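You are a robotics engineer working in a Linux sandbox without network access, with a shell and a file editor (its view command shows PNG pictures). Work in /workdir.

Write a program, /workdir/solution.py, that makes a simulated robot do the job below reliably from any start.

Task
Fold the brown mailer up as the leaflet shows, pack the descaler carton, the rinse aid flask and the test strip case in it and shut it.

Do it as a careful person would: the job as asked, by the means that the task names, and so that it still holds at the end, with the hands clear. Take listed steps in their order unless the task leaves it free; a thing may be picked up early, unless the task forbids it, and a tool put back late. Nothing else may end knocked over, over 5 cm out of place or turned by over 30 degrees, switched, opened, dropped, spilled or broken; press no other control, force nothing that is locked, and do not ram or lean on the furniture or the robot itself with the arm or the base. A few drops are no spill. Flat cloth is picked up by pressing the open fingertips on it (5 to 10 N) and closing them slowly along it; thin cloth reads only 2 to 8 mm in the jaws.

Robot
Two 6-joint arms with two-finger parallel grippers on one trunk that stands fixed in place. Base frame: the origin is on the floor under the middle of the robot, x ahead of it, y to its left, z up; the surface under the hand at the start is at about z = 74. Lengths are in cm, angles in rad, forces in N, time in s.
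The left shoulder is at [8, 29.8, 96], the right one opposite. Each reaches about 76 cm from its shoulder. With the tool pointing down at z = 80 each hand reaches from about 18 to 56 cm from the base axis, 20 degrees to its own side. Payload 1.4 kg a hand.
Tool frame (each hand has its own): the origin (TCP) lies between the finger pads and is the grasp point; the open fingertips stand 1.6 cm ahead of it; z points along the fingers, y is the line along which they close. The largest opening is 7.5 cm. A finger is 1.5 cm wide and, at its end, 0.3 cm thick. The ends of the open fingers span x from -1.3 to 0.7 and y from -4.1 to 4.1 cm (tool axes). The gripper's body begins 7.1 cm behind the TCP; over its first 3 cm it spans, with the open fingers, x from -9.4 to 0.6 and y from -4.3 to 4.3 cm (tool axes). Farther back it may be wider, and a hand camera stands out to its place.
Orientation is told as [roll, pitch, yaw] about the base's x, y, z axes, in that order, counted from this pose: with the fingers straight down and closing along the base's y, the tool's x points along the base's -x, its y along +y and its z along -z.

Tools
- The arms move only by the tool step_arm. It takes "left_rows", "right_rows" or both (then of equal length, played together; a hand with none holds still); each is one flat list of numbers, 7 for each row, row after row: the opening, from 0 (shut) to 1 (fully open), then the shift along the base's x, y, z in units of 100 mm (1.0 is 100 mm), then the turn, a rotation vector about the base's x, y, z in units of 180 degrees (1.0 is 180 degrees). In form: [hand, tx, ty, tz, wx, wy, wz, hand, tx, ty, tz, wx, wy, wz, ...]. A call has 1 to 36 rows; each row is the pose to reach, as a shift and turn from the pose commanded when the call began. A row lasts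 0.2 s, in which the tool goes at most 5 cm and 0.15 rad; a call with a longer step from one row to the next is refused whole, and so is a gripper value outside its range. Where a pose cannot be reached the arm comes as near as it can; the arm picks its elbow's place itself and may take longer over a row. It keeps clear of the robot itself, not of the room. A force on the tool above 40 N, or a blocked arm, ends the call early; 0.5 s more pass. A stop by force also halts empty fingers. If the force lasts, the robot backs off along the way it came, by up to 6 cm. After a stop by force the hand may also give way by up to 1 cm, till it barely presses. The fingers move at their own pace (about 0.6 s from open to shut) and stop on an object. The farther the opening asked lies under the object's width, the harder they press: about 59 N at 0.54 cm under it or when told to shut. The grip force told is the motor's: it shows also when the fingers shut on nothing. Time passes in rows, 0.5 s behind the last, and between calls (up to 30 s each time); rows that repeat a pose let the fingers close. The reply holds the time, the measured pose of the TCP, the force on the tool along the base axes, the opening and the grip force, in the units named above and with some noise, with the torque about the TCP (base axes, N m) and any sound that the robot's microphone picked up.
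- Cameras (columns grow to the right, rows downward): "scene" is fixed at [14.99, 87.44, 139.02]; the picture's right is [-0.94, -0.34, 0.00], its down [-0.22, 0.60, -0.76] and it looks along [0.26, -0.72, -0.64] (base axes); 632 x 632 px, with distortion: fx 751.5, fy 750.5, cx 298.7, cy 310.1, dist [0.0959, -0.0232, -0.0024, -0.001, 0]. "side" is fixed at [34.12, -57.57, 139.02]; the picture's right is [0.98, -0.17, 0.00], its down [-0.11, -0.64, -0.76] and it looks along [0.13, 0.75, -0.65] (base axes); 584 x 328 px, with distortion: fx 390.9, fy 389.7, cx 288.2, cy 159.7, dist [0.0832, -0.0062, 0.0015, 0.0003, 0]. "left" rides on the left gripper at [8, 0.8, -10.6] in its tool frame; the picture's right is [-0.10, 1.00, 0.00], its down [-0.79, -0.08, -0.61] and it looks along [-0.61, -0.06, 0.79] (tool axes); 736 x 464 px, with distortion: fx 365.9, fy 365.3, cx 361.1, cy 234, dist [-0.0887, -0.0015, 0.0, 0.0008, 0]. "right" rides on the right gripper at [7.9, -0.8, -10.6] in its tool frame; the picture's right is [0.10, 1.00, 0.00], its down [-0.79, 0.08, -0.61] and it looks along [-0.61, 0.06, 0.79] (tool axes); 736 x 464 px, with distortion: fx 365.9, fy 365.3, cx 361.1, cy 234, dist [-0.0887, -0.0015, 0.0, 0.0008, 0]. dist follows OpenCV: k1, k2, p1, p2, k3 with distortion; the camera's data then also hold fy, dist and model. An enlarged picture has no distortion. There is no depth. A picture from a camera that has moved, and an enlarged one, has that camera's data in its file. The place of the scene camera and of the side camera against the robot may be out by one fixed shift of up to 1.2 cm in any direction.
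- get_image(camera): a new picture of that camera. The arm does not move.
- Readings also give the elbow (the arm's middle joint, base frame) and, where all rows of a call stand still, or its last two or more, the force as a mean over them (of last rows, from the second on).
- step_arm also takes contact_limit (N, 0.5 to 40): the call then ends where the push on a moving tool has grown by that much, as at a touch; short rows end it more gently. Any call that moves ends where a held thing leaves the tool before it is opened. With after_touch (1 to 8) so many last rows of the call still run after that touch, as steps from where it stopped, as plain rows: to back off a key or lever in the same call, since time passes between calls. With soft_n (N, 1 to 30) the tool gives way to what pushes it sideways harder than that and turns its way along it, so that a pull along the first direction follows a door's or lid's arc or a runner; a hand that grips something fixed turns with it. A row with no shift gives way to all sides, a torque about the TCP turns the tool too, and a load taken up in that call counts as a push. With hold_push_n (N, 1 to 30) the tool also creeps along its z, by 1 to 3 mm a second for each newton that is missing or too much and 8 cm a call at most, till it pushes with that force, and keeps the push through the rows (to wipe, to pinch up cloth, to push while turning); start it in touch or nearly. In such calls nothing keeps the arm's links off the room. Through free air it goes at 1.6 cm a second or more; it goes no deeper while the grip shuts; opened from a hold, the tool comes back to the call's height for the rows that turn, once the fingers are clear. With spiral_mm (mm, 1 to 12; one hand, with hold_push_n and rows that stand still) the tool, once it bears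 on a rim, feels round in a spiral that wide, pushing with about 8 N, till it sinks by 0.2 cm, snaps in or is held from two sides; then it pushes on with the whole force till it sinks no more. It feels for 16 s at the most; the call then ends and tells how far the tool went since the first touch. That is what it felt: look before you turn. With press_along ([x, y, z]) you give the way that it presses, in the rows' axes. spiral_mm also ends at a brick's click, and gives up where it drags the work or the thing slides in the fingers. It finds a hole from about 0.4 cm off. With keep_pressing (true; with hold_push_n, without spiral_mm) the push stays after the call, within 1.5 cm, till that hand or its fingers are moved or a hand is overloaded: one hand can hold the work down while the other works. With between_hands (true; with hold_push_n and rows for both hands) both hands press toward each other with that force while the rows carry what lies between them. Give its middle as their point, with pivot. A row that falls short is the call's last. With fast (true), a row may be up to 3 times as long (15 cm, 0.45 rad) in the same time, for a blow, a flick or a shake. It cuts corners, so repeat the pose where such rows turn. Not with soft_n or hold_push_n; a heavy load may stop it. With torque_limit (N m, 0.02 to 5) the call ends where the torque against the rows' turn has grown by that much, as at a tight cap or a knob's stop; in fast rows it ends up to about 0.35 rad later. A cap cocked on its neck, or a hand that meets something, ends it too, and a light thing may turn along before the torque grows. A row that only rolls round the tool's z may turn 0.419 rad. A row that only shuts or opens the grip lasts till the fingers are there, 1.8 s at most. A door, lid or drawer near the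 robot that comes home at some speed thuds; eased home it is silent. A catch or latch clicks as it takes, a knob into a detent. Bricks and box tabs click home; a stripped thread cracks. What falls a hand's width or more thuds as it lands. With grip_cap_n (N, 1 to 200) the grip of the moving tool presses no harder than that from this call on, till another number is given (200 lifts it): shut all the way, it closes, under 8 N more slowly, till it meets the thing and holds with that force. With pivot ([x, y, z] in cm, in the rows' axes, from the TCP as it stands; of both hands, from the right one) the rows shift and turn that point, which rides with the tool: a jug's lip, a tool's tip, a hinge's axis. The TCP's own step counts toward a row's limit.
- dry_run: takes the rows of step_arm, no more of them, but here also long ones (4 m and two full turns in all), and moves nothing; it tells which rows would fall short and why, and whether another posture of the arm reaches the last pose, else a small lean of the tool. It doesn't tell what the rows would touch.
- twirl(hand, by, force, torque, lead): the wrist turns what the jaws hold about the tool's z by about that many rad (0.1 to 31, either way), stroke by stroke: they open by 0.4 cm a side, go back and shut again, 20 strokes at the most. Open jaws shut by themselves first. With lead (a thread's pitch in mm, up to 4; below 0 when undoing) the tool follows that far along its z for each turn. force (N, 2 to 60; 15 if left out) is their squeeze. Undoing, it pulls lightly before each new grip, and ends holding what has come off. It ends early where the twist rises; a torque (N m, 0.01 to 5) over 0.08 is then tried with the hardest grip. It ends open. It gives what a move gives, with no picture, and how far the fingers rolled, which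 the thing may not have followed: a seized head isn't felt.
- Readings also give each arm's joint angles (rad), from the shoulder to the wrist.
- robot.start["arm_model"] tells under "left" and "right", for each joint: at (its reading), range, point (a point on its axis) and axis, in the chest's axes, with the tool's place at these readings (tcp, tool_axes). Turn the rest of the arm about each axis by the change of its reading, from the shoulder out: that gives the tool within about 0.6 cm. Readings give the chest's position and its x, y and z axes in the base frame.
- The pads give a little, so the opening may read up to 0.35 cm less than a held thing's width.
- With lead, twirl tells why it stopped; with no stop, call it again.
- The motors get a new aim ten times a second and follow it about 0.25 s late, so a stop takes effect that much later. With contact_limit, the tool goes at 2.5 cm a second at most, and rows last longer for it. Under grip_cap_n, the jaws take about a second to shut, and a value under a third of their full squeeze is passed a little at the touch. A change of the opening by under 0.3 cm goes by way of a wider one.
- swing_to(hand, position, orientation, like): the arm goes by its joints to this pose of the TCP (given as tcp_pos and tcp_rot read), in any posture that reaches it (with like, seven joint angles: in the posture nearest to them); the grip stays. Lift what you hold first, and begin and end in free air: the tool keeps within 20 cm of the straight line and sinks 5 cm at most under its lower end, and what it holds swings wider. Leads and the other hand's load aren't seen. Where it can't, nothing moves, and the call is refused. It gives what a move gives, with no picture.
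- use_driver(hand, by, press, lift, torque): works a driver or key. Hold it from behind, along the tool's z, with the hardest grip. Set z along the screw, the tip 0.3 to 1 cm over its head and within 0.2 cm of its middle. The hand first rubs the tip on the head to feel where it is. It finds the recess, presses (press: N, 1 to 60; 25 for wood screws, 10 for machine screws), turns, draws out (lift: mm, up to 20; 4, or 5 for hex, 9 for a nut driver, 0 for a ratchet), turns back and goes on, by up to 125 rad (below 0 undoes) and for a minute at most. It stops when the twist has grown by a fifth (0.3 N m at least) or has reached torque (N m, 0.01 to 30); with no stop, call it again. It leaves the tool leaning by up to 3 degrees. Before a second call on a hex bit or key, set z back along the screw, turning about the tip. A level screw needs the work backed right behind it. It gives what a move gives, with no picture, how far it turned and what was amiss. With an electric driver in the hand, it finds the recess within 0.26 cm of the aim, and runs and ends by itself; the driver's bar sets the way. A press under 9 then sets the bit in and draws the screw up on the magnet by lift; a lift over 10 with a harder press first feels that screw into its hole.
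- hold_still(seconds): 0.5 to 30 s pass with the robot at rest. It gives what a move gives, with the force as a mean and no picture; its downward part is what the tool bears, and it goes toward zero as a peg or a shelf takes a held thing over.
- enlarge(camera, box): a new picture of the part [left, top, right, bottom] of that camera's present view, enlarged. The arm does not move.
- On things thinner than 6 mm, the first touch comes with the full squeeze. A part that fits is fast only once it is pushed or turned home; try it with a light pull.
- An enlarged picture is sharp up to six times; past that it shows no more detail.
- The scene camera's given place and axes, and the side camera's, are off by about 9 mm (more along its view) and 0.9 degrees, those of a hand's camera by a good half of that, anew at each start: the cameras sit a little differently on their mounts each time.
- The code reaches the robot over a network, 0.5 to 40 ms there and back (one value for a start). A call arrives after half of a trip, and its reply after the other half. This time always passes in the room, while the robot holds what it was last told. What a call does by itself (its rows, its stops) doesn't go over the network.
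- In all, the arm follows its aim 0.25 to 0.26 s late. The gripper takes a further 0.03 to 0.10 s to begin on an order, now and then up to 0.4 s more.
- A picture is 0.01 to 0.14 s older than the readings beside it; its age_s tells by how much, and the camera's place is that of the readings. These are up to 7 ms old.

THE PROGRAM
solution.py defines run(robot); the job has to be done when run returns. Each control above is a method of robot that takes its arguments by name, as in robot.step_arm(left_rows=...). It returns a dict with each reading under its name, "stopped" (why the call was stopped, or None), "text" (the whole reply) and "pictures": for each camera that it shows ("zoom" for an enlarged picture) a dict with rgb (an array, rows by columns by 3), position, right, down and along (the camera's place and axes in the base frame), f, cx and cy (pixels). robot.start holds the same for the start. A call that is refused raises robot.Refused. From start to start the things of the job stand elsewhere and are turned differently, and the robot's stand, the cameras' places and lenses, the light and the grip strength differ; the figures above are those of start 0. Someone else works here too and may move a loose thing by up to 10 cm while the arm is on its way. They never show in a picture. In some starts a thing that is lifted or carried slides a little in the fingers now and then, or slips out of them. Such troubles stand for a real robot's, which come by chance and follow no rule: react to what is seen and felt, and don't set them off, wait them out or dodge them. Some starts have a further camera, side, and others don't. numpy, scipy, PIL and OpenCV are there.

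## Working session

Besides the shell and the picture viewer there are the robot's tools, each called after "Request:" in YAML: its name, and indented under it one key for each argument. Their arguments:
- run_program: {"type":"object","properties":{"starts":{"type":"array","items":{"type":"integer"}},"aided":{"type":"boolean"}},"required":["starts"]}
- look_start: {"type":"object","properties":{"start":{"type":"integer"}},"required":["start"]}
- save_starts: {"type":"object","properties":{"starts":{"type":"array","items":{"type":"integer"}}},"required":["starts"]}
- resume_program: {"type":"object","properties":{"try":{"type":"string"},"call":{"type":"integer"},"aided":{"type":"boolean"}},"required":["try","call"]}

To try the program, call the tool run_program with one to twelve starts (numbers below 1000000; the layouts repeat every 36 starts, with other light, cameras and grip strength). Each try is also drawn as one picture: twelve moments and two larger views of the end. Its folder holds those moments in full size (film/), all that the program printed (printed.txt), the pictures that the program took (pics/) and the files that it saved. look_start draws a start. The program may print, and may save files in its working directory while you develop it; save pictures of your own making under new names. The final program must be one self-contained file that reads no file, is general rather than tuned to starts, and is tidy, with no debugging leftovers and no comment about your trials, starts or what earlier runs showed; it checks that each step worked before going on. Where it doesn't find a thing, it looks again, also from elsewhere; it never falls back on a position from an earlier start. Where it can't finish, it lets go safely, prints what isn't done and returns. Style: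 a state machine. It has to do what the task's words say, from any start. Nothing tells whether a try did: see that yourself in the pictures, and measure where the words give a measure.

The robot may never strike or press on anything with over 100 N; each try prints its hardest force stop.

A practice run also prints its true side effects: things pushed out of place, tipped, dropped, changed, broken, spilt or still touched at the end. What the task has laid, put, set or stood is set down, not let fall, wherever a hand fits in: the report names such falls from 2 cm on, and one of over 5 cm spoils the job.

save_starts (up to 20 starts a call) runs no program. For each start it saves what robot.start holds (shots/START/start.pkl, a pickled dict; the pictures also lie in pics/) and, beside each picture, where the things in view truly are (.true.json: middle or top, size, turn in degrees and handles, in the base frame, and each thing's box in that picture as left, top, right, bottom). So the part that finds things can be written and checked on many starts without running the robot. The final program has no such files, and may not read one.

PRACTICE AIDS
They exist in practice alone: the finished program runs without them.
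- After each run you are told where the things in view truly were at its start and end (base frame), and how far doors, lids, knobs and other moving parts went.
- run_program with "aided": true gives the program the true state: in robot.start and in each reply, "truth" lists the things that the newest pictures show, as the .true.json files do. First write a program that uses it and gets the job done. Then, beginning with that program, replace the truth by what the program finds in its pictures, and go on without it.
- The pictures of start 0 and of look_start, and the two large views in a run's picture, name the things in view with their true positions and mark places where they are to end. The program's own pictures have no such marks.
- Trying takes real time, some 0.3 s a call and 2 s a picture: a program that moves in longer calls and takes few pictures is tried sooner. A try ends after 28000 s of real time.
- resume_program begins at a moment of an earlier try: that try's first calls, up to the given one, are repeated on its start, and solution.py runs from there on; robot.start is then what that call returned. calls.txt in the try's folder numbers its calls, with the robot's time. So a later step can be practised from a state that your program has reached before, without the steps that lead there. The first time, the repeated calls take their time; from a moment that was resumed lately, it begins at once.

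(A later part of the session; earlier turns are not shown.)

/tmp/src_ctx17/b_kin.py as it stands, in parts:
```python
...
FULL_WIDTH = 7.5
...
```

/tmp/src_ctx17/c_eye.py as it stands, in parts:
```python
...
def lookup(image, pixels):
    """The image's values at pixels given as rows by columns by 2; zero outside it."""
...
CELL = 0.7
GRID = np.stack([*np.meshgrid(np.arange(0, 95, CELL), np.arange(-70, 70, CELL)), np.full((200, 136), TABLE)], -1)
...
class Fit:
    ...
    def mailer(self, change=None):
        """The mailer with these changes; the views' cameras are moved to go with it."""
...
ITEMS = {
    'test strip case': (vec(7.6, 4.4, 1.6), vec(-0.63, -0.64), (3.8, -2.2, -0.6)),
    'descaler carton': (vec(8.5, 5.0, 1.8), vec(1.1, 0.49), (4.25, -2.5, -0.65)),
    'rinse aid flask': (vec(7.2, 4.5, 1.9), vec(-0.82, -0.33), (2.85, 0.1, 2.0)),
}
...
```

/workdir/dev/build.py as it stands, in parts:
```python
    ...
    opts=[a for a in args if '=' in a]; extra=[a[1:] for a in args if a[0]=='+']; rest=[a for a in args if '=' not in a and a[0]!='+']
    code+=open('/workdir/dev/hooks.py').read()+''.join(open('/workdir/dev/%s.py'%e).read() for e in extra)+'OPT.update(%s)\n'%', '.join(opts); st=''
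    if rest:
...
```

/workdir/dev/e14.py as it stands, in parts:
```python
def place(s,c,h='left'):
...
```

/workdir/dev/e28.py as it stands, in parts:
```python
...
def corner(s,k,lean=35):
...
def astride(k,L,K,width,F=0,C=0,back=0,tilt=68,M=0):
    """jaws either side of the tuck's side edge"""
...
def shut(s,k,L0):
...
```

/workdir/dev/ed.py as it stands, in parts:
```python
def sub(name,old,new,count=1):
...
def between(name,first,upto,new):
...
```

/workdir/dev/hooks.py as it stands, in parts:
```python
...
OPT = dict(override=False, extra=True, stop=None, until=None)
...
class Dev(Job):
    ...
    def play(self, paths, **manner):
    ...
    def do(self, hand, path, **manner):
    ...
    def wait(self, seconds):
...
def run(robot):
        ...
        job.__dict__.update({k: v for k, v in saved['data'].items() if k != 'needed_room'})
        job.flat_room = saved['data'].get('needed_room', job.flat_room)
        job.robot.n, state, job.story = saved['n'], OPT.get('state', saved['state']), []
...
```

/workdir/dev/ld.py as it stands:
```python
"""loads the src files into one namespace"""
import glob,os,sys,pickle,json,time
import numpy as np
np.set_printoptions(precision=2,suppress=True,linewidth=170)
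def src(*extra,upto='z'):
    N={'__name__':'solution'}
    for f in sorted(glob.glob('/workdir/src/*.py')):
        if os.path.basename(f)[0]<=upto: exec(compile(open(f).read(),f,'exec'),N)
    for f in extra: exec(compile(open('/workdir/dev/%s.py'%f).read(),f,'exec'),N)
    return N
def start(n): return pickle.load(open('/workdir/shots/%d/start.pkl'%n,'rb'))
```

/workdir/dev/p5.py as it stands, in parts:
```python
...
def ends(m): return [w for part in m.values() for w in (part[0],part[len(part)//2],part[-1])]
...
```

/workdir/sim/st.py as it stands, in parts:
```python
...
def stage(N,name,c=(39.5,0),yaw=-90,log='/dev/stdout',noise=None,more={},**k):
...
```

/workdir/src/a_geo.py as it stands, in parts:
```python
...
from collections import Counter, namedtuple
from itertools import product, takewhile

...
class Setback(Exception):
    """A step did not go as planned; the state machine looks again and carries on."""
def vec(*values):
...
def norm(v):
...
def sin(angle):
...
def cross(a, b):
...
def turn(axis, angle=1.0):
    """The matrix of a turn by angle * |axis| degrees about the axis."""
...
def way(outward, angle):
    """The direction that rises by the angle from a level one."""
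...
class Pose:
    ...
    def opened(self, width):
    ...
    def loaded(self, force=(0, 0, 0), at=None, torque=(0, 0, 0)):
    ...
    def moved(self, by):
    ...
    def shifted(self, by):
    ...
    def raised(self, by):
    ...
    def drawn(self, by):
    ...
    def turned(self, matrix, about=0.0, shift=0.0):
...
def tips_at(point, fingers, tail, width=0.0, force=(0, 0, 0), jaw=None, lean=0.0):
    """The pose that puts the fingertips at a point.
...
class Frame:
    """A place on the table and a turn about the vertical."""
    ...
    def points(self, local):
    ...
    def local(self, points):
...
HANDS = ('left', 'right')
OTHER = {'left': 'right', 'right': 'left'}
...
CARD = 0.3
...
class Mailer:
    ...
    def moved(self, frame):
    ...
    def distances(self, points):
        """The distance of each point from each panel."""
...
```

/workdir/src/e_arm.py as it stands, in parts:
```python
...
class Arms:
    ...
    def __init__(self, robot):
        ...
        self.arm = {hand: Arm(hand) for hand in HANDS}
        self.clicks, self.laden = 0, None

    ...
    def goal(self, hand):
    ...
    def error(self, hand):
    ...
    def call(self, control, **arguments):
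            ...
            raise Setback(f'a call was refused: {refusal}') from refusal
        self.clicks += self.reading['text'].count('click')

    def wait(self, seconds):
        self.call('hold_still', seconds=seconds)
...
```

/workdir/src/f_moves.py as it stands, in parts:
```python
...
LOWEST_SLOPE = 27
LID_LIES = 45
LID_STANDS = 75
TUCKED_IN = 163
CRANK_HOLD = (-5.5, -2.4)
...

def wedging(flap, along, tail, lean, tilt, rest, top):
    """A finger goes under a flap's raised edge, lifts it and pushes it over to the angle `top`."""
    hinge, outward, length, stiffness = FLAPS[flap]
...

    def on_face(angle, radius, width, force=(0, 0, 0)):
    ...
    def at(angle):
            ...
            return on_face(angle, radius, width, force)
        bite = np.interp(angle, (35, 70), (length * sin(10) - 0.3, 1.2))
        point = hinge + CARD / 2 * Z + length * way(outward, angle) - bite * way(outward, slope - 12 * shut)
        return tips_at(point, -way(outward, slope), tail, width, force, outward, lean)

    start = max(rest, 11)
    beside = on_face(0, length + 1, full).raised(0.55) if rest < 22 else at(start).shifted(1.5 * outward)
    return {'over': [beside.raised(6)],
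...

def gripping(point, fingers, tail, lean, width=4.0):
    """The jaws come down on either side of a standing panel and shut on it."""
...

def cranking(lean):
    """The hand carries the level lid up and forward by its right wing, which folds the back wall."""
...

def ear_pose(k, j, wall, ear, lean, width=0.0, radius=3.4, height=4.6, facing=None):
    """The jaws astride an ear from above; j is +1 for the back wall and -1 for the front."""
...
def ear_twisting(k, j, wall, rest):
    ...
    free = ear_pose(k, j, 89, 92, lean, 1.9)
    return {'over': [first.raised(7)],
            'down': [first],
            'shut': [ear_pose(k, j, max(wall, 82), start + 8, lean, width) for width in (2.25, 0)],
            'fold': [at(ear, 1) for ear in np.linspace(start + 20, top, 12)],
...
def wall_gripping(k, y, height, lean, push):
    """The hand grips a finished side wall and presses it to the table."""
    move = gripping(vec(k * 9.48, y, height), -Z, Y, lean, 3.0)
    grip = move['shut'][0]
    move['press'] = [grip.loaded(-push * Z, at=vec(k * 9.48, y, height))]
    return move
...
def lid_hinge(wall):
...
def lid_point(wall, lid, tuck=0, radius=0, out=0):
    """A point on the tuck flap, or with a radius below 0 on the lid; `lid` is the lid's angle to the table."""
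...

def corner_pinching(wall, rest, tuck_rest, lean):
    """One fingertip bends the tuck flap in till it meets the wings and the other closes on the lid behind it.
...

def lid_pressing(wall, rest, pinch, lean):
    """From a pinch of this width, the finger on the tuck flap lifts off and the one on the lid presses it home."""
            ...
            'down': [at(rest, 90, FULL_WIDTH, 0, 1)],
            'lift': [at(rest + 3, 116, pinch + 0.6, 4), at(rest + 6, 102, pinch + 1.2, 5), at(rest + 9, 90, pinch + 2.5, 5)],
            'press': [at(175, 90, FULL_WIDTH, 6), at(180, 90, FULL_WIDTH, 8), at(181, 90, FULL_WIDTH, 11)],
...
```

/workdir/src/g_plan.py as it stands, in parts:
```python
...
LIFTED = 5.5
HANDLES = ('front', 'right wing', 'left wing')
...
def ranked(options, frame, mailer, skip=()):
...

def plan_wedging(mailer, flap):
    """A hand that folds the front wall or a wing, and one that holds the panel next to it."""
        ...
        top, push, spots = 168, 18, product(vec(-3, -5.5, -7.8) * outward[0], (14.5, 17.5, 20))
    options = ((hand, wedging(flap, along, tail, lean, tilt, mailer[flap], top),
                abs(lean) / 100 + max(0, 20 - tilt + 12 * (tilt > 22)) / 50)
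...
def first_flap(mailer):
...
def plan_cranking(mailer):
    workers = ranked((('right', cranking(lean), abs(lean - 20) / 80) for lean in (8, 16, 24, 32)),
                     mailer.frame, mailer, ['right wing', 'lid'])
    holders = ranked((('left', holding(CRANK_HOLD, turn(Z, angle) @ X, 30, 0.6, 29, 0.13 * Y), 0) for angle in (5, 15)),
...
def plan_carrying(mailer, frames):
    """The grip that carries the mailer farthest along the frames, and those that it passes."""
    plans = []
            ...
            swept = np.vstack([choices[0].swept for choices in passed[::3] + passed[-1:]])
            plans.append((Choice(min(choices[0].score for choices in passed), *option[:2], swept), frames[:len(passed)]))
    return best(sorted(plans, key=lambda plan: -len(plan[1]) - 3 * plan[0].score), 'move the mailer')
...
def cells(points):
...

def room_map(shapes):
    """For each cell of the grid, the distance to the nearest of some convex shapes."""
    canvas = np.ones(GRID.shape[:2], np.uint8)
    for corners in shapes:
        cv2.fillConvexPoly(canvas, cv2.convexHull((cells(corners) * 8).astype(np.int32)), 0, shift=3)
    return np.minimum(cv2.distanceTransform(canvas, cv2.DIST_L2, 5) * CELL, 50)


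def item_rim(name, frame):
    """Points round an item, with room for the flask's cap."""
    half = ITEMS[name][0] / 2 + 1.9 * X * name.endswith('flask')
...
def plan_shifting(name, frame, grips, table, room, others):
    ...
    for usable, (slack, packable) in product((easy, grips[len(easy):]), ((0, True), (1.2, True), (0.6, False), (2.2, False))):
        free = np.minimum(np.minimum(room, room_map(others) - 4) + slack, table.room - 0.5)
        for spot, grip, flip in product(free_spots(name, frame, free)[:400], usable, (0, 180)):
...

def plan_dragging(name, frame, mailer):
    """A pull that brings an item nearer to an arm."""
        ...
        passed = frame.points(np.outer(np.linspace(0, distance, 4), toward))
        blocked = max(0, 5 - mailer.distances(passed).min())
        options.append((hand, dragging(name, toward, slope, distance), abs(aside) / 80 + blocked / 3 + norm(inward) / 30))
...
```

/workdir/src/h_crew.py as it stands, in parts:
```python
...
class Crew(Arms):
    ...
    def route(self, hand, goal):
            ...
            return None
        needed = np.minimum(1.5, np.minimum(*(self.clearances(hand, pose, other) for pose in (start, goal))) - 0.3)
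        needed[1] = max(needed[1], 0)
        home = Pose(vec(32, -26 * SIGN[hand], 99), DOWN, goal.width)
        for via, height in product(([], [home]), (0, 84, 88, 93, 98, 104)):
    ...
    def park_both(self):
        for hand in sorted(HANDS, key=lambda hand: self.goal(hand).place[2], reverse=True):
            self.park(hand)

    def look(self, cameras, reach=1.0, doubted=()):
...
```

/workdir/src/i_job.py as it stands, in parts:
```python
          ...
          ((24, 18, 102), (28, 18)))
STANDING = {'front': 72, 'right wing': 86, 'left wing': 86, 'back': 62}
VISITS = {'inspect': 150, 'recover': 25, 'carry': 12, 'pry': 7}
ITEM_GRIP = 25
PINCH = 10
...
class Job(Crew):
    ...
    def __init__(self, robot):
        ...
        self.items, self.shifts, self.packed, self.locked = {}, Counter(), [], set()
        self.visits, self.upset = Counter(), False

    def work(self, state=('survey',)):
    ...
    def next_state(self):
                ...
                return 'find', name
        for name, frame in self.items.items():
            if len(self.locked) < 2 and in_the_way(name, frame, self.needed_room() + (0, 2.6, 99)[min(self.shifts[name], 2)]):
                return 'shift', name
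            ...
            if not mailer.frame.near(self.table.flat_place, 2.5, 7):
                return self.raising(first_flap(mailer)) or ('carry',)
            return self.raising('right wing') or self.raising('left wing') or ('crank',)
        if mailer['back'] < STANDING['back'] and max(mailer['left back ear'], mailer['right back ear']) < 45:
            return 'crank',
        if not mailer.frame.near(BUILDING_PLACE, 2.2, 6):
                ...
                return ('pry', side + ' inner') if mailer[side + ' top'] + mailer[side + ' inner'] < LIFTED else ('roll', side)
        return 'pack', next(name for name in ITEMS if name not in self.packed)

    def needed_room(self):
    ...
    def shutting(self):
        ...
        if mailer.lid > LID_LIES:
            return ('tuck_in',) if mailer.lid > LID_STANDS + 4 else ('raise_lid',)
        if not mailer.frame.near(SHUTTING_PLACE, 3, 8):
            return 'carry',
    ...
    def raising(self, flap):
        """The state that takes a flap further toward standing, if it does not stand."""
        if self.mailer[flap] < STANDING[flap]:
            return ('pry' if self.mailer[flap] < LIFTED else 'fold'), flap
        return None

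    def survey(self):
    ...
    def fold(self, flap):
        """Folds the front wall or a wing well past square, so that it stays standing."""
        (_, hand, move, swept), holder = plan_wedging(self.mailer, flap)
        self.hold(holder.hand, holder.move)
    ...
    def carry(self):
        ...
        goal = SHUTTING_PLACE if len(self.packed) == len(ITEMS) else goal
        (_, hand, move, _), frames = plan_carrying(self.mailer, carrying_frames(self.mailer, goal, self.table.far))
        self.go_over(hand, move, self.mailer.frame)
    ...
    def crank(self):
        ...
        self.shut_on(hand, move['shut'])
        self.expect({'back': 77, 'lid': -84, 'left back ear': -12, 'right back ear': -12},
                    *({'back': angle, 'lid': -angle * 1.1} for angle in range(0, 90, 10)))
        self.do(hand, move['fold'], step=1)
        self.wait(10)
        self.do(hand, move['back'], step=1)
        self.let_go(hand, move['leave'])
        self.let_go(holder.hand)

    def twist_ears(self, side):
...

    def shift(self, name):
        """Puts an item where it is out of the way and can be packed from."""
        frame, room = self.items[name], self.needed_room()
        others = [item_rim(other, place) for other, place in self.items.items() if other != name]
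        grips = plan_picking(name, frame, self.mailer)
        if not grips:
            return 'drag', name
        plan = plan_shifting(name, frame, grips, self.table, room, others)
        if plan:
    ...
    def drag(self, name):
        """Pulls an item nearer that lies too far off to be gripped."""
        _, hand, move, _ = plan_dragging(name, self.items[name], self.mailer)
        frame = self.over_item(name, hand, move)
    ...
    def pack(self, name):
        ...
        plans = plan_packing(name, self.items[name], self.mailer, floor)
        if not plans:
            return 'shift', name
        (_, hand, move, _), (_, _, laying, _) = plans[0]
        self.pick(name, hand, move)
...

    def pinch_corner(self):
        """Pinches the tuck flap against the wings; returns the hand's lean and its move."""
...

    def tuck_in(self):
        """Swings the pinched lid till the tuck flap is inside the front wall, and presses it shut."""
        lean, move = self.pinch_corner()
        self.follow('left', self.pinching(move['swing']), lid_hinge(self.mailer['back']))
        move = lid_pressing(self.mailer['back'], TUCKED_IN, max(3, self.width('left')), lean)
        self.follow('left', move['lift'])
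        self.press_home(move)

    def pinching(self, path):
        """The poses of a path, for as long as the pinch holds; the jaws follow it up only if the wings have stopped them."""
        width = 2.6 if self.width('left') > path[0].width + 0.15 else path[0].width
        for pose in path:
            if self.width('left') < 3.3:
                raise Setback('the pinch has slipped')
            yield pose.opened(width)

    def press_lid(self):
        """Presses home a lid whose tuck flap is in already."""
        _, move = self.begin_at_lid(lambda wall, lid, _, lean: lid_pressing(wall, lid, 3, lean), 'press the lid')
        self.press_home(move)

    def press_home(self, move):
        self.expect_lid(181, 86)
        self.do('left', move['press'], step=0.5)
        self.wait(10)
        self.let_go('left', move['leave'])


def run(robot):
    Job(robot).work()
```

```bash
cd /workdir; for s in 1 0 ; do n=$(grep "STATE tuck\|STATE shut\|STATE close" runs/074_start$s/log.txt | head -1 | awk '{print $1}'); echo "== $s $n"; dev/lg 074_start$s $((n-1)) $((n+45)) "off (" | sed 's/lfe.*rw/rw/; s/ ro8.*cpu.*//' | awk '/STATE inspect/{exit}1'; done; for s in 0 1 2 3 4 8; do tail -1 runs/074_start$s/printed.txt | rev | cut -c1-130 | rev; done
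```

```text
== 1 555
555 t 857 look inspect:38 (37.5 5.2 -10) F89 B88 L-68 K56 rw95
555 t 857 STATE tuck_in
559 t 860 look hold>begin:401 (37.4 5.0 -10) F86 B88 L-66 K56 rw94
560 t 862 hold>begin:401 r e[-0.2 0 -0.1] F[-3 -3 0] w3.01
563 t 865 hold>shut_on:401 r e[-0.1 0.1 0 ] F[1 1 2] w0.90 | case[37.6, 6.5, 75.1] y173 t0
564 t 866 tuck_in>hold:401 r e[0.1 0.1 0.3] F[0 0 7] w0.90
568 t 870 look tuck_in>begin:402 (36.9 5.2 -5) F86 B87 L-68 K55 rw94
569 t 872 tuck_in>begin:402 l e[0.3 0.2 0.1] F[1 3 -1] w4.44
572 t 876 tuck_in>follow:405 l e[0 -0.2 -0.1] F[2 2 0] w4.71 | L-55 K66
573 t 877 tuck_in>follow:405 l e[0.2 0 0.1] F[1 2 0] w5.44 | L-43 K82
574 t 879 tuck_in>follow:405 l e[0.1 0 0.4] F[1 2 1] w6.08 | L-32 K101
575 t 880 tuck_in>follow:405 l e[0.2 0 0 ] F[-1 0 2] w5.54 | L-23 K110
576 t 882 tuck_in:406 l e[0.1 0 0.2] F[0 0 1] w5.12 | K115
577 t 884 tuck_in>let_go:409 r e[-0.1 0.1 0.8] F[4 2 -1] w2.96 | ri94
579 t 888 tuck_in>follow:412 l e[0.2 0.2 0 ] F[0 0 1] w4.93 | L-6 mailer[37.8, 5.6, 74.1] y-9 t0 case[37.7, 6.3, 75.1] y172 t0 carton[38.3, 6.3, 76.8] y-10 t0
580 t 890 tuck_in>follow:412 l e[0.3 0.2 0.1] F[-3 1 3] w4.84 | L10
581 t 891 tuck_in>follow:412 l e[0.3 0.1 0 ] F[-4 0 3] w4.75 | L25
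582 t 892 tuck_in>follow:412 l e[0.2 0.1 0.1] F[-4 2 2] w4.60 | L42 mailer[38.0, 5.8, 74.1] y-8 t0 case[37.8, 6.5, 75.1] y173 t0 carton[38.4, 6.5, 76.8] y-9 t0
583 t 894 tuck_in>follow:412 l e[0 0.1 0 ] F[-4 3 2] w4.31 | L58 mailer[38.3, 5.9, 74.1] y-8 t0 case[38.1, 6.6, 75.1] y173 t0 carton[38.7, 6.6, 76.8] y-9 t0 flask[39.3, 6
584 t 896 tuck_in>follow:412 l e[-0.1 0.2 -0.2] F[-3 4 2] w3.99 | L73 mailer[38.6, 6.0, 74.1] y-7 t0 case[38.4, 6.7, 75.1] y173 t0 carton[39.0, 6.7, 76.8] y-9 t0 flask[39
585 t 898 tuck_in:415 l e[0.2 -0.8 0.3] F[2 -1 1] w6.49 | K100 lt81
586 t 900 tuck_in>press_home:416 l e[0.2 -0.7 0.4] F[0 -1 14] w7.50 | L93 K86
587 t 910 wait 10
588 t 913 press_home>let_go:416 l e[-0.4 -0.2 0.1] F[-1 1 -2] w7.49
== 0 681
681 t1012 look inspect:38 (37.2 4.7 -11) F83 B89 L-76 K55 rw95 ro90 rt82 ri100 cpu 0.2
681 t1012 STATE tuck_in
685 t1015 look hold>begin:401 (37.3 5.1 -11) F82 B89 L-75 K55 rw94
686 t1017 hold>begin:401 r e[0 0.6 0.2] F[-2 -1 1] w3.04
691 t1022 hold>shut_on:401 r e[0 0 0] F[-4 -3 2] w0.86
692 t1023 tuck_in>hold:401 r e[0.1 0.2 0.3] F[-2 -2 10] w0.86
696 t1027 look tuck_in>begin:402 (37.2 5.0 -10) F82 B89 L-75 K54 rw94
697 t1028 tuck_in>begin:402 l e[1.2 0.8 0.4] F[2 3 -1] w4.46
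701 t1033 tuck_in>follow:405 l e[0.2 0 0.1] F[1 3 -0] w4.72 | L-58 K61
702 t1036 tuck_in>follow:405 l e[0.2 0.1 0 ] F[1 3 0] w5.53 | L-42 K78
703 t1037 tuck_in>follow:405 l e[0.2 0.2 0.1] F[0 3 2] w5.93 | L-30 K98
704 t1039 tuck_in>follow:405 l e[0 0.1 0 ] F[0 1 2] w5.74 | L-21 K111
705 t1041 tuck_in:406 l e[0.1 -0.3 0.6] F[-1 1 2] w3.35 | L-23 K137
706 t1043 ** stopped in row 9 (left hand): the held thing left the tool
710 t1046 tuck_in>let_go:409 r e[1.1 0.5 1.5] F[0 2 -1] w2.98 | L-46 K171 mailer[36.1, 3.3, 74.5] y-14 t4 case[36.4, 4.0, 75.6] y-15 t4 carton[36.3, 3.9, 77.3] y166 t4 fl
712 t1050 tuck_in>follow:412 l e[-0.1 -0.8 1.5] F[0 1 -2] w0.92 | L-33 mailer[36.0, 1.6, 74.2] y-13 t0 case[36.4, 2.4, 75.2] y-13 t0 carton[36.2, 2.4, 76.9] y168 t0 flask
713 t1051 tuck_in>follow:412 l e[-0.6 0.3 -0.2] F[-2 2 5] w0.94 | L-31 mailer[35.9, -0.8, 74.1] y-14 t0 case[36.2, -0.1, 75.1] y-15 t0 carton[36.1, -0.1, 76.8] y166 t0 fl
714 t1052 tuck_in>follow:412 l e[-0.6 0.7 -1.1] F[-4 2 9] w0.95 | L-16
715 t1053 tuck_in>follow:412 l e[-0.6 0.8 -1.2] F[-4 0 8] w0.94 | L5
716 t1054 tuck_in>follow:412 l e[-0.4 0.7 -1.3] F[-3 1 7] w0.95 | L27
717 t1056 tuck_in>follow:412 l e[-0.2 0.3 -1.8] F[-1 1 8] w1.03 | L45
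717 t1056 SETBACK
717 t1056 STATE recover
718 t1057 recover>back_off:20 l e[-0.7 0.1 0.1] F[-2 5 0] w3.04 | L24 K153 mailer[35.6, -1.4, 75.1] y-13 t11 case[35.9, -0.9, 76.2] y-14 t11 carton[35.7, -1.2, 77.9] y167bash: rev: command not found
bash: rev: command not found
bash: rev: command not found
bash: rev: command not found
bash: rev: command not found
bash: rev: command not found
bash: rev: command not found
bash: rev: command not found
bash: rev: command not found
bash: rev: command not found
bash: rev: command not found
bash: rev: command not found
```

```bash
cd /workdir; tail -1 runs/075_start5/printed.txt; grep "offsets\|shift \[" runs/075_start5/log.txt | cut -c1-130; n=$(grep "STATE fold left" runs/075_start5/log.txt | head -1 | awk '{print $1}'); dev/lg 075_start5 $((n-14)) $((n+48)) | sed 's/lfe.*lw/lw/' | awk '!/fold>follow/ || ++k<9'
```

```text
surve@0 pry.f@53 fold.f@81 carry@135 pry.rw@157 fold.rw@178 fold.rw@227 pry.lw@280 fold.lw@302 fold.lw@352 fold.lw@406 fold.lw@453 fold.lw@502 crank@554 twist.r@603 twist.l@677 pry.ri@752 roll.r@770 pry.li@830 roll.l@851 pack.tsc@905 shift.tsc@905 drag.tsc@905 pack.tsc@922 ! pack.tsc@932 ! pack.tsc@950 ! pack.tsc@973 ! end t998
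  33 t  53   offsets [ 1.22 -0.42  0.48 -2.02  0.06 -1.47] [-1.63  0.55 -0.61  1.84 -0.4  -0.98] mounts [ 0.23 -0.48 -1.01 -0.05  
  33 t  53   shift [-0.14 -0.75  0.  ] yaw -1.4 true items {'test': ([64.9, -38.4, 74.8], 87.0), 'desc': ([52.0, -37.9, 74.9], 28.
178 t 280 look inspect:56 (39.0 -0.5 -91) F78 rw104 cpu 0.4
178 t 280 off (-0.19 0.30 -1.6)
178 t 280 STATE pry left wing
180 t 283 look begin>approach:197 (39.1 -0.6 -91) F78 rw104 cpu 0.1
180 t 283 off (-0.09 0.44 -1.7)
181 t 285 begin>descend:197 l e[-0.2 0.2 0.1] F[1 1 2] w7.17
186 t 291 pry:199 l e[0.5 0.7 0.6] F[1 -3 23] w7.16
187 t 292 pry:201 l e[0.6 0.6 0.4] F[-1 -3 24] w6.25 | mailer[38.9, 0.3, 74.2] y-89 t0
188 t 296 pry:202 l e[0.6 0.4 0.3] F[0 -2 22] w5.46 | lw8
189 t 299 pry>let_go:203 l e[-0.1 0 0.7] F[2 5 0] w7.46
189 t 299 STATE inspect
192 t 302 look inspect:56 (39.0 -0.3 -90) F78 lw8 rw104 cpu 0.3
192 t 302 off (-0.13 0.38 -1.2)
192 t 302 STATE fold left wing
194 t 306 look begin>approach:208 (39.1 -0.4 -90) F78 lw9 rw104 cpu 0.1
194 t 306 off (-0.03 0.43 -0.8)
195 t 308 begin>descend:208 r e[-0.1 -0.2 -0.3] F[0 1 2] w7.50
198 t 312 fold>hold:208 r e[-0.2 0.7 0.7] F[3 0 19] w7.44
200 t 315 look begin>approach:209 (39.0 -0.5 -90) F78 lw9 rw104 cpu 0.1
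200 t 315 off (0.07 0.30 -1.0)
201 t 317 begin>descend:209 l e[-0.1 0.1 0.1] F[-1 0 1] w0.00
204 t 320 fold:212 l e[-2.8 0.4 -0.8] F[-1 -4 0] w0.00 | lw7
205 t 321 fold>follow:213 l e[-2.6 0.8 0.3] F[0 1 -3] w0.00
206 t 322 fold>follow:213 l e[-1.5 1 0.7] F[1 0 -3] w0.00
207 t 323 fold>follow:213 l e[-0.3 0.6 0.8] F[0 0 -2] w0.00
208 t 324 fold>follow:213 l e[0.7 0.1 0.6] F[0 0 -2] w0.00
209 t 325 fold>follow:213 l e[0.1 0.3 0.5] F[0 0 -3] w0.00
210 t 326 fold>follow:213 l e[0.5 0.2 0.3] F[0 -1 -2] w0.00
211 t 326 fold>follow:213 l e[0.2 0.1 0 ] F[-1 -2 -1] w0.00
212 t 327 fold>follow:213 l e[0.2 -0.3 -0.6] F[-1 -4 1] w0.00
221 t 340 wait 6
222 t 343 fold>let_go:215 l e[-0.1 0 0.7] F[1 3 -1] w4.54
223 t 346 fold>let_go:216 r e[0.5 0.1 0.9] F[1 0 -2] w7.46
223 t 346 STATE inspect
227 t 352 look inspect:56 (39.0 -0.3 -90) F78 lw7 rw104 cpu 0.3
227 t 352 off (-0.15 0.34 -1.1)
227 t 352 STATE fold left wing
229 t 356 look begin>approach:208 (39.2 -0.4 -89) F78 lw8 rw104 cpu 0.1
229 t 356 off (-0.09 0.51 -0.5)
230 t 358 begin>descend:208 r e[0.1 -0.1 -0.2] F[0 1 1] w7.46
235 t 363 fold>hold:208 r e[-0.1 0.9 0.8] F[2 1 21] w7.47
237 t 367 look begin>approach:209 (38.9 -0.5 -90) F78 lw9 rw104 cpu 0.1
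237 t 367 off (0.05 0.20 -0.8)
238 t 368 begin>descend:209 l e[0 0.3 0 ] F[-2 -1 1] w0.00
```

```bash
cd /workdir; cp -r src /tmp/src_ctx18; cat dev/ed.py; cat dev/lids.py; cat dev/ideal.py | head -80
```

```text
def sub(name,old,new,count=1):
    p='/workdir/'+name if '/' in name else [f for f in __import__('glob').glob('/workdir/src/%s*.py'%name)][0]; s=open(p).read()
    assert s.count(old)>=1,('missing',name,old[:60]); assert count!=1 or s.count(old)==1,('many',name,old[:60])
    open(p,'w').write(s.replace(old,new))
def between(name,first,upto,new):
    p='/workdir/'+name if '/' in name else [f for f in __import__('glob').glob('/workdir/src/%s*.py'%name)][0]; s=open(p).read()
    assert s.count(first)==1,('first',s.count(first),first); a=s.index(first); b=len(s) if upto is None else s.index(upto,a+1)
    open(p,'w').write(s[:a]+new+s[b:])
"""offline lid regression: lids.py [crease] ; cases of finger friction and frame error"""
from st import *
import re
from multiprocessing import Pool
CASES=[(mu,n) for mu in eval(os.environ.get('MU','(0.62,)')) for n in ((0,0,0,0),(0.3,0.4,2,0.3),(-0.3,-0.4,-2,0.3),(0.3,0.4,-2,-0.3),(0,-0.4,2,-0.3))]
def one(case):
    mu,n=case; N=make(); tag='%g_%s'%(mu,'_'.join(map(str,n))); log='/tmp/lid_%s.txt'%tag
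    exec(os.environ.get('SET',''),N)
    more={'right lid wing':95,'left lid wing':float(os.environ.get('LW',102)),'lid':-77}
    crease='crease' in sys.argv
    if not crease: more.update({'tuck flap':60,'lid':-70})
    if 'LID' in os.environ: more.update({'tuck flap':64,'lid':float(os.environ['LID'])-90})
    S,j=stage(N,'built',(37.5,5),-10,more=more,log=log,noise=np.array(n[:3]),mu_f=mu)
    N['TABLE']=74+n[3]; j.look(()); j.packed=list(N['ITEMS']); j.story=[]
    out=''
    for i in range(5):
        st=j.shutting()
        if st[0] in('done','press_lid','carry'): break
        n0=len(open(log).read()); r=j.step(st)
        if r==('recover',): j.step(r)
        j.wait(2); j.park_both(); j.look(()); m=j.true_mailer(); t=open(log).read()[n0:]
        ws=re.findall(r'(?:follow|pinch_corner):\d+ l .*? w([\d.]+)',t)[4:]
        out+=' %s%s[%s] (%.0f %.0f %.0f) %.0f/%.0f'%(st[0][:2],'!'*(r==('recover',)),' '.join(w[:3] for w in (ws[:-3] if st[0]=='tuck_in' and r!=('recover',) else ws[:1])),*m.frame.origin[:2],m.frame.yaw,m.lid,m['tuck'])
    return '%-22s %s'%(tag,out)
if __name__=='__main__':
    with Pool(2) as p:
        for l in p.imap(one,CASES): print(l,flush=True)
"""the state machine in a world where every move works: finds planning gaps and crashes"""
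import sys,traceback; sys.path.insert(0,'/workdir/sim')
from ld import *
from lay import layout
N=src(); globals().update(N)
class R:
    class Refused(Exception): pass
class Ideal(Job):
    def __init__(s,n):
        r=R(); r.start=start(n); super().__init__(r); s.T=layout(n); s.t=0; s.story=[]
        s.true={k:Frame(*s.T[k]['centre'][:2],s.T[k]['yaw']) for k in ITEMS}
        N['find_item']=lambda view,name,floor=0:(s.true[name],1.0) if name in s.true else (None,0)
        N['follow_item']=lambda view,name,known:(lambda f:Frame(*f.origin[:2],known.yaw+wrap(2*(f.yaw-known.yaw))/2))(s.true[name])
        N['shows_inside']=lambda *a:True
        s.w=1; s.met=[]
    def send(s,rows):
        s.t+=0.5+0.2*max(map(len,rows.values()))
        for h,p in rows.items():
            s.arm[h].told=p[-1]; s.reading=dict(s.reading); s.reading[h+'_joint angles']=np.insert(joints_for(h,s.goal(h)),2,0)
    def call(s,control,**k): s.t+=k.get('seconds',0.5)
    def width(s,h): return s.w
    def settle(s,*a): pass
    def bearing(s,h): return False
    def trim(s,*a): pass
    def pinching(s,path): return path
    def check_load(s,name,hand): s.held=name
    def view(s,c): return None
    def look(s,*a): s.shapes=[]; s.views=[None]; s.t+=1; return True
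    def lock(s,side,leave): s.clicks+=1; super().lock(side,leave)
    def set_down(s,hand):
        if s.held in s.items: s.true[s.held]=s.items[s.held]
        else: s.true.pop(s.held,None)
        s.w=0.5; super().set_down(hand); s.w=1
    def drag(s,name):
        c=plan_dragging(name,s.items[name],s.mailer); f=s.items[name]
        super().drag(name); s.true[name]=Frame(*(f.origin+f.axes@(c.move['pull'][-1].place-c.move['down'][-1].place)*0.85)[:2],f.yaw)
    def survey(s):
        for h in HANDS: s.restart(h,7.5)
        s.mailer=Mailer(Frame(*s.T['brown mailer']['centre'][:2],s.T['brown mailer']['yaw'])); s.items=dict(s.true)
        s.table=Table([View(p) for p in s.robot.start['pictures'].values()],s.mailer.outline()+[item_corners(k,f) for k,f in s.items.items()])
        s.flat_room=s.table.room_while_flat(s.mailer,first_flap(s.mailer))
    def step(s,state):
        if state[0] not in('inspect','recover'): s.story.append(state[0][:5]+''.join('.'+''.join(w[0] for w in x.split()) for x in state[1:]))
        if s.mailer: s.met.append((state,np.r_[s.mailer.frame.origin[:2],s.mailer.frame.yaw],dict(zip(NAMES,s.mailer.angles))))
        a=super().step(state)
        if a==('recover',): s.story.append('!')
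        return a
for n in map(int,sys.argv[1:]):
    j=Ideal(n); t0=time.time()
    import io,contextlib; b=io.StringIO()
    try:
        with contextlib.redirect_stdout(b): j.work()
    except Exception: traceback.print_exc()
    pickle.dump(j.met,open('/tmp/ideal_%d.pkl'%n,'wb'))
    st=' '.join(j.story).replace('twist.r twist.l pry.ri roll.r pry.li roll.l','SIDES').replace('pack.dc pack.tsc pack.raf','PACK').replace('pack.tsc pack.dc pack.raf','PACK').replace('carry creas raise tuck_','LID')
    for f in('f','rw','lw'): st=st.replace('pry.%s fold.%s'%(f,f),f.upper())
    print(n,st,'t%.0f cpu%.0f'%(j.t,time.time()-t0),'|',b.getvalue().replace('The mailer is packed and shut.','OK').replace('\n','; ')[:400],flush=True)
```

```bash
cd /workdir; sim/run - <<'E'
from ed import *
# signed room map
between('g','def room_map(shapes):','def item_rim','''def room_map(shapes):
    """For each cell of the grid, how far it lies outside some convex shapes; below 0 inside them."""
    canvas = np.ones(GRID.shape[:2], np.uint8)
    for corners in shapes:
        cv2.fillConvexPoly(canvas, cv2.convexHull((cells(corners) * 8).astype(np.int32)), 0, shift=3)
    outside, inside = (cv2.distanceTransform(part, cv2.DIST_L2, 5) * CELL for part in (canvas, 1 - canvas))
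    return np.minimum(outside, 50) - inside


''')
# parking and margins
sub('h','''        for hand in sorted(HANDS, key=lambda hand: self.goal(hand).place[2], reverse=True):
            self.park(hand)
''','''        hands = sorted(HANDS, key=lambda hand: self.goal(hand).place[2], reverse=True)
        for hand in hands:
            self.park(hand, LOOKOUTS[:1], self.body(OTHER[hand]))
        for hand in hands:
            self.park(hand)
''')
sub('h','''        needed = np.minimum(1.5, np.minimum(*(self.clearances(hand, pose, other) for pose in (start, goal))) - 0.3)
        needed[1] = max(needed[1], 0)
''','''        ends = np.minimum(*(self.clearances(hand, pose, other) for pose in (start, goal))) - 0.3
        needed = np.minimum(1.5, ends)
        needed[1] = np.clip(ends[1], 0, 1.5 + 1.5 * self.meetings)
''')
sub('e','self.clicks, self.laden = 0, None','self.clicks, self.meetings, self.laden = 0, 0, None')
sub('e',"""        self.clicks += self.reading['text'].count('click')
""","""        self.clicks += self.reading['text'].count('click')
        self.meetings += 'meet the other arm' in self.reading['text']
""")
# wedge
sub('f','def wedging(flap, along, tail, lean, tilt, rest, top):\n    """A finger goes under a flap\'s raised edge, lifts it and pushes it over to the angle `top`."""',
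 'def wedging(flap, along, tail, lean, tilt, rest, top, lower):\n    """A finger goes under a flap\'s raised edge, lifts it and pushes it over to the angle `top`."""')
sub('f','''        bite = np.interp(angle, (35, 70), (length * sin(10) - 0.3, 1.2))
''','''        bite = np.interp(angle, (35, 70), ((length * sin(10) - 0.3 + lower) / sin(slope - 12 * shut), 1.2))
''')
sub('f','''    start = max(rest, 11)
    beside = on_face(0, length + 1, full).raised(0.55) if''','''    start = max(rest, 9)
    beside = on_face(0, length + 1, full).raised(0.3 - lower) if''')
sub('g','def plan_wedging(mailer, flap):','def plan_wedging(mailer, flap, lower=0):')
sub('g','mailer[flap], top),','mailer[flap], top, lower),')
sub('i','plan_wedging(self.mailer, flap)',"plan_wedging(self.mailer, flap, 0.3 * ((self.visits['fold', flap] - 1) % 3))")
# crank
between('f','def cranking(lean):','def ear_pose','''def cranking(lean, wall_rest, lid_rest):
    """The hand carries the level lid up and forward by its right wing, which folds the back wall."""
    stem = way(X, 95)
    flat = gripping(vec(8.72, 16.3, CARD / 2) + 2.0 * stem, -stem, Y, lean, 4.5)

    def carried(pose, wall, lid):
        return pose.turned(turn(X, lid), lid_hinge(0), lid_hinge(wall) - lid_hinge(0))

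    def at(wall, lid, down, effort):
        force = 9.0 * effort * way(Y, wall + 90) - down * way(Y, wall)
        torque = vec(-0.29 * effort, 0, (CRANK_HOLD[0] - 8.72) / 100 * force[1])
        return carried(flat['shut'][0], wall, lid).loaded(force, at=lid_hinge(wall) + 8.72 * X, torque=torque)

    stages = ((15, 0, 0, 0.3), (30, 0, 0, 0.48), (50, 0, 0, 0.7), (70, 0, 2, 0.9), (90, 0, 4, 1),
              (110, 3, 5, 1.05), (125, 6, 5, 1.1), (136, 9, 4, 1.12), (145, 11, 3, 1.17))
    last = at(86, 4, 0, 0)
    return {**{name: [carried(flat[name][0], wall_rest, lid_rest)] for name in ('over', 'down', 'shut')},
            'fold': [at(*stage) for stage in stages if stage[0] > 1.3 * wall_rest + 8],
            'back': [at(*stage) for stage in ((132, 10, 3, 0.75), (118, 8, 2, 0.5), (104, 6, 1, 0.3), (88, 4, 0, 0.1))],
            'leave': [last.opened(3.75), last.opened(3.75), last.drawn(7).opened(3.75)]}


''')
sub('g','''    workers = ranked((('right', cranking(lean), abs(lean - 20) / 80) for lean in (8, 16, 24, 32)),
''','''    rest = (mailer['back'], mailer.lid) if mailer['back'] > 10 else (0, 0)
    workers = ranked((('right', cranking(lean, *rest), abs(lean - 20) / 80) for lean in (8, 16, 24, 32)),
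''')
sub('i',"self.expect({'back': 77, 'lid': -84, 'left back ear': -12, 'right back ear': -12},","self.expect({'back': 77, 'lid': -84, 'left back ear': -12, 'right back ear': -12, 'right wing': 96},")
# ears
sub('f','''    return {'over': [first.raised(7)],
            'down': [first],
            'shut': [ear_pose(''','''    astride = first.shifted(2 * way(j * Y, wall))
    return {'over': [astride.raised(5)],
            'down': [astride, first],
            'shut': [ear_pose(''')
# carrying loosens the handle's crease
sub('g','''    """The grip that carries the mailer farthest along the frames, and those that it passes."""''','''    """The grip that carries the mailer farthest along the frames, those that it passes, and the panel that it takes."""''')
sub('g',"*option[:2], swept), frames[:len(passed)]))","*option[:2], swept), frames[:len(passed)], skip[0]))")
sub('i',"(_, hand, move, _), frames = plan_carrying","(_, hand, move, _), frames, handle = plan_carrying")
sub('i',"""        grip = move['shut'][0]
        self.play({hand: [frame.pose(grip.raised(0.4))""","""        if handle in HANDLES:
            self.expect({handle: self.mailer[handle] - 4}, *lone(handle, range(64, 112, 8)))
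        grip = move['shut'][0]
        self.play({hand: [frame.pose(grip.raised(0.4))""")
sub('i',"STANDING = {'front': 72, 'right wing': 86, 'left wing': 86, 'back': 62}",
"""# For each flap, the angle that is wanted of it and the one that will do after some tries.
STANDING = {'front': (72, 66), 'right wing': (86, 82), 'left wing': (96, 84), 'back': (68, 56)}""")
sub('i',"""        if self.mailer[flap] < STANDING[flap]:
            return ('pry' if self.mailer[flap] < LIFTED else 'fold'), flap
        return None
""","""        state = ('crank',) if flap == 'back' else ('pry' if self.mailer[flap] < LIFTED else 'fold', flap)
        return state if self.mailer[flap] < STANDING[flap][self.visits[state] > 2] else None
""")
sub('i',"""                return self.raising(first_flap(mailer)) or ('carry',)
""","""                return ('carry',) if max(mailer[flap] for flap in HANDLES) > 70 else self.raising(first_flap(mailer)) or ('carry',)
""")
sub('i',"""        if mailer['back'] < STANDING['back'] and max(mailer['left back ear'], mailer['right back ear']) < 45:
""","""        if self.raising('back') and max(mailer['left back ear'], mailer['right back ear']) < 45:
""")
# items
sub('i',"""        for name, frame in self.items.items():
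            if len(self.locked)""","""        for name, frame in sorted(self.items.items(), key=lambda item: item[1].origin[0]):
            if len(self.locked)""")
sub('i',"""        return 'pack', next(name for name in ITEMS if name not in self.packed)
""","""        waiting = [name for name in ITEMS if name not in self.packed]
        return 'pack', min(waiting[:-1] or waiting, key=lambda name: self.visits['pack', name])
""")
sub('i',"""        if not plans:
            return 'shift', name
""","""        if not plans:
            return ('shift', name) if self.visits['pack', name] > 1 else None
""")
sub('i',"'carry': 12, 'pry': 7}","'carry': 12, 'pry': 7, 'fold': 7, 'pack': 9, 'tuck_in': 8}")
sub('i',"""        others = [item_rim(other, place) for other, place in self.items.items() if other != name]
""","")
sub('i',"plan_shifting(name, frame, grips, self.table, room, others)","plan_shifting(name, frame, grips, self.table, room, self.room_beside(name))")
sub('i',"plan_dragging(name, self.items[name], self.mailer)","plan_dragging(name, self.items[name], self.mailer, self.room_beside(name))")
sub('i',"""    def shift(self, name):""","""    def room_beside(self, name):
        \"\"\"For each cell, how far it lies from the other items.\"\"\"
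        return room_map([item_rim(other, frame) for other, frame in self.items.items() if other != name])

    def shift(self, name):""")
sub('g',"room_map(others) - 4)","others - 4)")
sub('g',"def plan_dragging(name, frame, mailer):","def plan_dragging(name, frame, mailer, others):")
sub('g',"blocked = max(0, 5 - mailer.distances(passed).min())","blocked = max(0, 5 - min(mailer.distances(passed).min(), lookup(others, cells(passed)[None]).min()))")
sub('dev/ideal.py',"c=plan_dragging(name,s.items[name],s.mailer)","c=plan_dragging(name,s.items[name],s.mailer,s.room_beside(name))")
sub('dev/ideal.py',"'carry creas raise tuck_'","'carry creas tuck_'")
sub('dev/ideal.py',"    def pinching(s,path): return path\n","    def pinching(s,path): return path\n    def check_pinch(s,*a): pass\n")
# lid
between('f','def corner_pinching(','def lid_pressing','''def corner_pinching(wall, rest, tuck_rest, lean, radius):
    """One fingertip bends the tuck flap in till it meets the wings and the other closes on the lid behind it.

    Held so, at this radius from their corner, they are swung till the flap is inside the front wall.
    """
    def at(lid, tuck, spare, effort, out=CARD / 2):
        slope = max(LOWEST_SLOPE, lid + max(tuck, 88) / 2 - 90)
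        point, back, outside = lid_point(wall, lid, tuck, radius, out), way(Y, slope - 90), way(Y, lid - 90)
        span = (lid_point(wall, lid, out=CARD / 2) - point) @ outside / max(0.05, back @ outside)
        pose = tips_at(point, -way(Y, slope), X, min(FULL_WIDTH, span + spare), jaw=-back, lean=lean)
        return pose.loaded(effort * push(lid, point), at=point)

    def push(lid, point):
        """A force at a point that bends the lid's crease and keeps the fingers on the corner."""
        lever = (point - lid_hinge(wall)) * (0, 1, 1)
        moment, inward = np.interp(lid - rest, (-25, 0, 25, 140), (-9, 2, 11, 16)), np.interp(lid, (110, TUCKED_IN), (4, 0.5))
        return (moment * cross(X, lever) / norm(lever) - inward * lever) / norm(lever)

    def swung(lid):
        pose = pinch.turned(turn(X, lid - top), lid_hinge(wall))
        tips = pose.place + 1.6 * pose.axes[:, 2]
        return pose.loaded(push(lid, tips), at=tips)

    top = np.clip(rest + 25, 66, 92)
    first, pinch = at(rest, tuck_rest, 1.5, 0, 1.0), at(top, 115, 0, 1).opened(4.3)
    stages = ((0.2, 5, 0.22, 1.2), (0.46, 6, 0.5, 1.2), (0.74, 4, 0.76, 0.9), (1, 0, 1, 0.5))
    return {'over': [first.drawn(5)],
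            'down': [first],
            'fold': [at(rest + (top - rest) * part + ahead, tuck_rest + (112 - tuck_rest) * bent, spare, bent)
                     for part, ahead, bent, spare in stages],
            'shut': [pinch],
            'swing': [swung(lid) for lid in np.linspace(top, TUCKED_IN, int((TUCKED_IN - top) / 17) + 2)[1:]]}


''')
sub('f','''            'lift': [at(rest + 3, 116''','''            'lift': [at(rest, rest - 33, pinch, 0), at(rest + 3, 116''')
sub('f',"LID_STANDS = 75\n","")
between('i','    def pinch_corner(self):','    def press_lid','''    def tuck_in(self):
        """Pinches the tuck flap against the wings, swings the lid till the flap is inside the front wall, and presses it shut."""
        if self.mailer.lid < LID_LIES:
            self.hold('right', wall_gripping(1, -2.3, 4.9, 42, 7))
        lean, move = self.begin_at_lid(partial(corner_pinching, radius=self.pinch_radius), 'pinch the lid')
        self.expect_lid(88, 66)
        self.arm['left'].cap = PINCH
        self.follow('left', move['fold'])
        if norm(self.error('left')) > 1.5:
            raise Setback('the fingers are not astride the lid')
        self.do('left', move['shut'], hold=5)
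        if self.width('left') > 6.1:
            self.pinch_radius = max(3.4, self.pinch_radius - 0.6)
            raise Setback('the finger has slid over the edge of the tuck flap')
        if 'right' in self.releases:
            self.let_go('right')
        self.park('right')
        self.follow('left', self.pinching(move['swing']), lid_hinge(self.mailer['back']))
        self.check_pinch(2.8)
        frame, move = self.mailer.frame, lid_pressing(self.mailer['back'], TUCKED_IN, self.width('left'), lean)
        slid = (frame.local(self.pose('left').place) - move['lift'][0].place) * Y
        self.mailer = self.mailer.moved(Frame(*frame.points(slid)[:2], frame.yaw))
        self.follow('left', move['lift'][1:])
        self.press_home(move)

    def pinching(self, path):
        """The poses of a path, for as long as the pinch holds; the jaws follow it up only if the wings have stopped them."""
        width = 2.6 if self.width('left') > path[0].width + 0.15 else path[0].width
        for pose in path:
            self.check_pinch(3.3)
            yield pose.opened(width)

    def check_pinch(self, least):
        if self.width('left') < least:
            self.pinch_radius = min(5.2, self.pinch_radius + 0.4)
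            raise Setback('the pinch has slipped')

''')
sub('i',"""            return ('tuck_in',) if mailer.lid > LID_STANDS + 4 else ('raise_lid',)
""","""            return 'tuck_in',
""")
sub('i',"else ('raise_lid',)","else ('tuck_in',)")
sub('i',"        self.visits, self.upset = Counter(), False\n","        self.visits, self.upset, self.pinch_radius = Counter(), False, 4.4\n")
sub('i',"        self.wait(10)\n        self.let_go('left', move['leave'])\n\n\ndef run","        self.wait(30 if self.visits['press_lid',] else 12)\n        self.let_go('left', move['leave'])\n\n\ndef run")
sub('a',"from itertools","from functools import partial\nfrom itertools")
sub('dev/lids.py',"(?:follow|pinch_corner):","(?:follow|tuck_in):")
sub('dev/hooks.py',"        job.flat_room = ","        job.pinch_radius = OPT.get('radius', job.pinch_radius)\n        job.flat_room = ")
E
MU="(0.5,0.8)" timeout 500 sim/run dev/lids.py
```

```text
0.5_0_0_0_0             tu[4.3 4.3 4.3 4.3 4.3 4.3 4.3] (38 5 -10) 82/56 tu[4.3 4.3 4.3 4.3 4.3 4.3] (38 6 -10) 84/51 tu[4.3 4.3 4.3 4.3 4.3 4.3] (38 7 -10) 85/50 tu[4.3 4.3 4.3 4.3 4.3 4.3] (38 7 -11) 86/50 tu[4.3 4.3 4.3 4.3 4.3 4.3] (38 8 -11) 87/49
0.5_0.3_0.4_2_0.3       tu[4.3 4.3 4.3 4.3 4.3 4.3 4.3] (37 5 -6) 79/48 tu![] (37 5 -6) 83/48 tu![] (37 5 -6) 83/48 tu![] (38 5 -6) 83/48 tu![] (38 5 -6) 83/48
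0.5_-0.3_-0.4_-2_0.3    tu[4.3 4.3 4.3 4.3 4.3 4.3 4.3] (37 6 -12) 84/49 tu[4.3 4.3 4.3 4.3 4.3 4.3] (37 6 -11) 85/49 tu[4.3 4.3 4.3 4.3 4.2 4.2] (37 4 -11) 116/49 tu[4.3 4.3 4.3 4.3 4.3 4.2] (37 4 -11) 82/49 tu[4.3 4.3 4.3 4.3 4.2 4.2] (37 3 -11) 116/49
0.5_0.3_0.4_-2_-0.3     tu[4.3 4.3 4.3 4.3 4.3 4.3 4.3] (38 6 -12) 83/55 tu[4.3 4.3 4.3 4.3 4.3 4.3] (38 8 -12) 87/48 tu![] (38 8 -12) 88/48 tu![] (38 8 -12) 88/48 tu![] (38 8 -12) 88/48
0.5_0_-0.4_2_-0.3       tu[4.3 4.3 4.3 4.3 4.3 4.3 4.3] (38 6 -5) 79/55 tu[4.3 4.3 4.3 4.3 4.3 4.3] (38 8 -4) 82/53 tu[4.3 4.3 4.3 4.3 4.3 4.3] (38 9 -4) 84/49 tu[4.3 4.3 4.3 4.3 4.3 4.3] (39 9 -4) 85/47 tu![] (39 9 -4) 87/47
0.8_0_0_0_0             tu[4.5 4.3 4.3 4.3 4.3 4.3 4.3] (36 2 -8) 170/97
0.8_0.3_0.4_2_0.3       tu[4.3 4.3 4.3 4.3 4.3 4.3 4.3] (38 6 -6) 80/52 tu[4.3 4.3 4.3 4.3 4.3 4.3] (38 5 -2) 175/94
0.8_-0.3_-0.4_-2_0.3    tu[4.3 4.3 4.3 4.3 4.3 4.3 4.3] (37 6 -12) 84/51 tu[4.3 4.3 4.3 4.3 4.3 4.3] (36 4 -9) 181/89
0.8_0.3_0.4_-2_-0.3     tu[4.4 4.3 4.3 4.3 4.3 4.3 4.3] (35 1 -11) 162/98
0.8_0_-0.4_2_-0.3       tu[4.3 4.3 4.3 4.3 4.3 4.3 4.2] (37 0 -5) 163/98
tuck_in: the fingers are not astride the lid
tuck_in: the fingers are not astride the lid
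tuck_in: the fingers are not astride the lid
tuck_in: the fingers are not astride the lid
tuck_in: the fingers are not astride the lid
tuck_in: the fingers are not astride the lid
tuck_in: the fingers are not astride the lid
tuck_in: the fingers are not astride the lid
```

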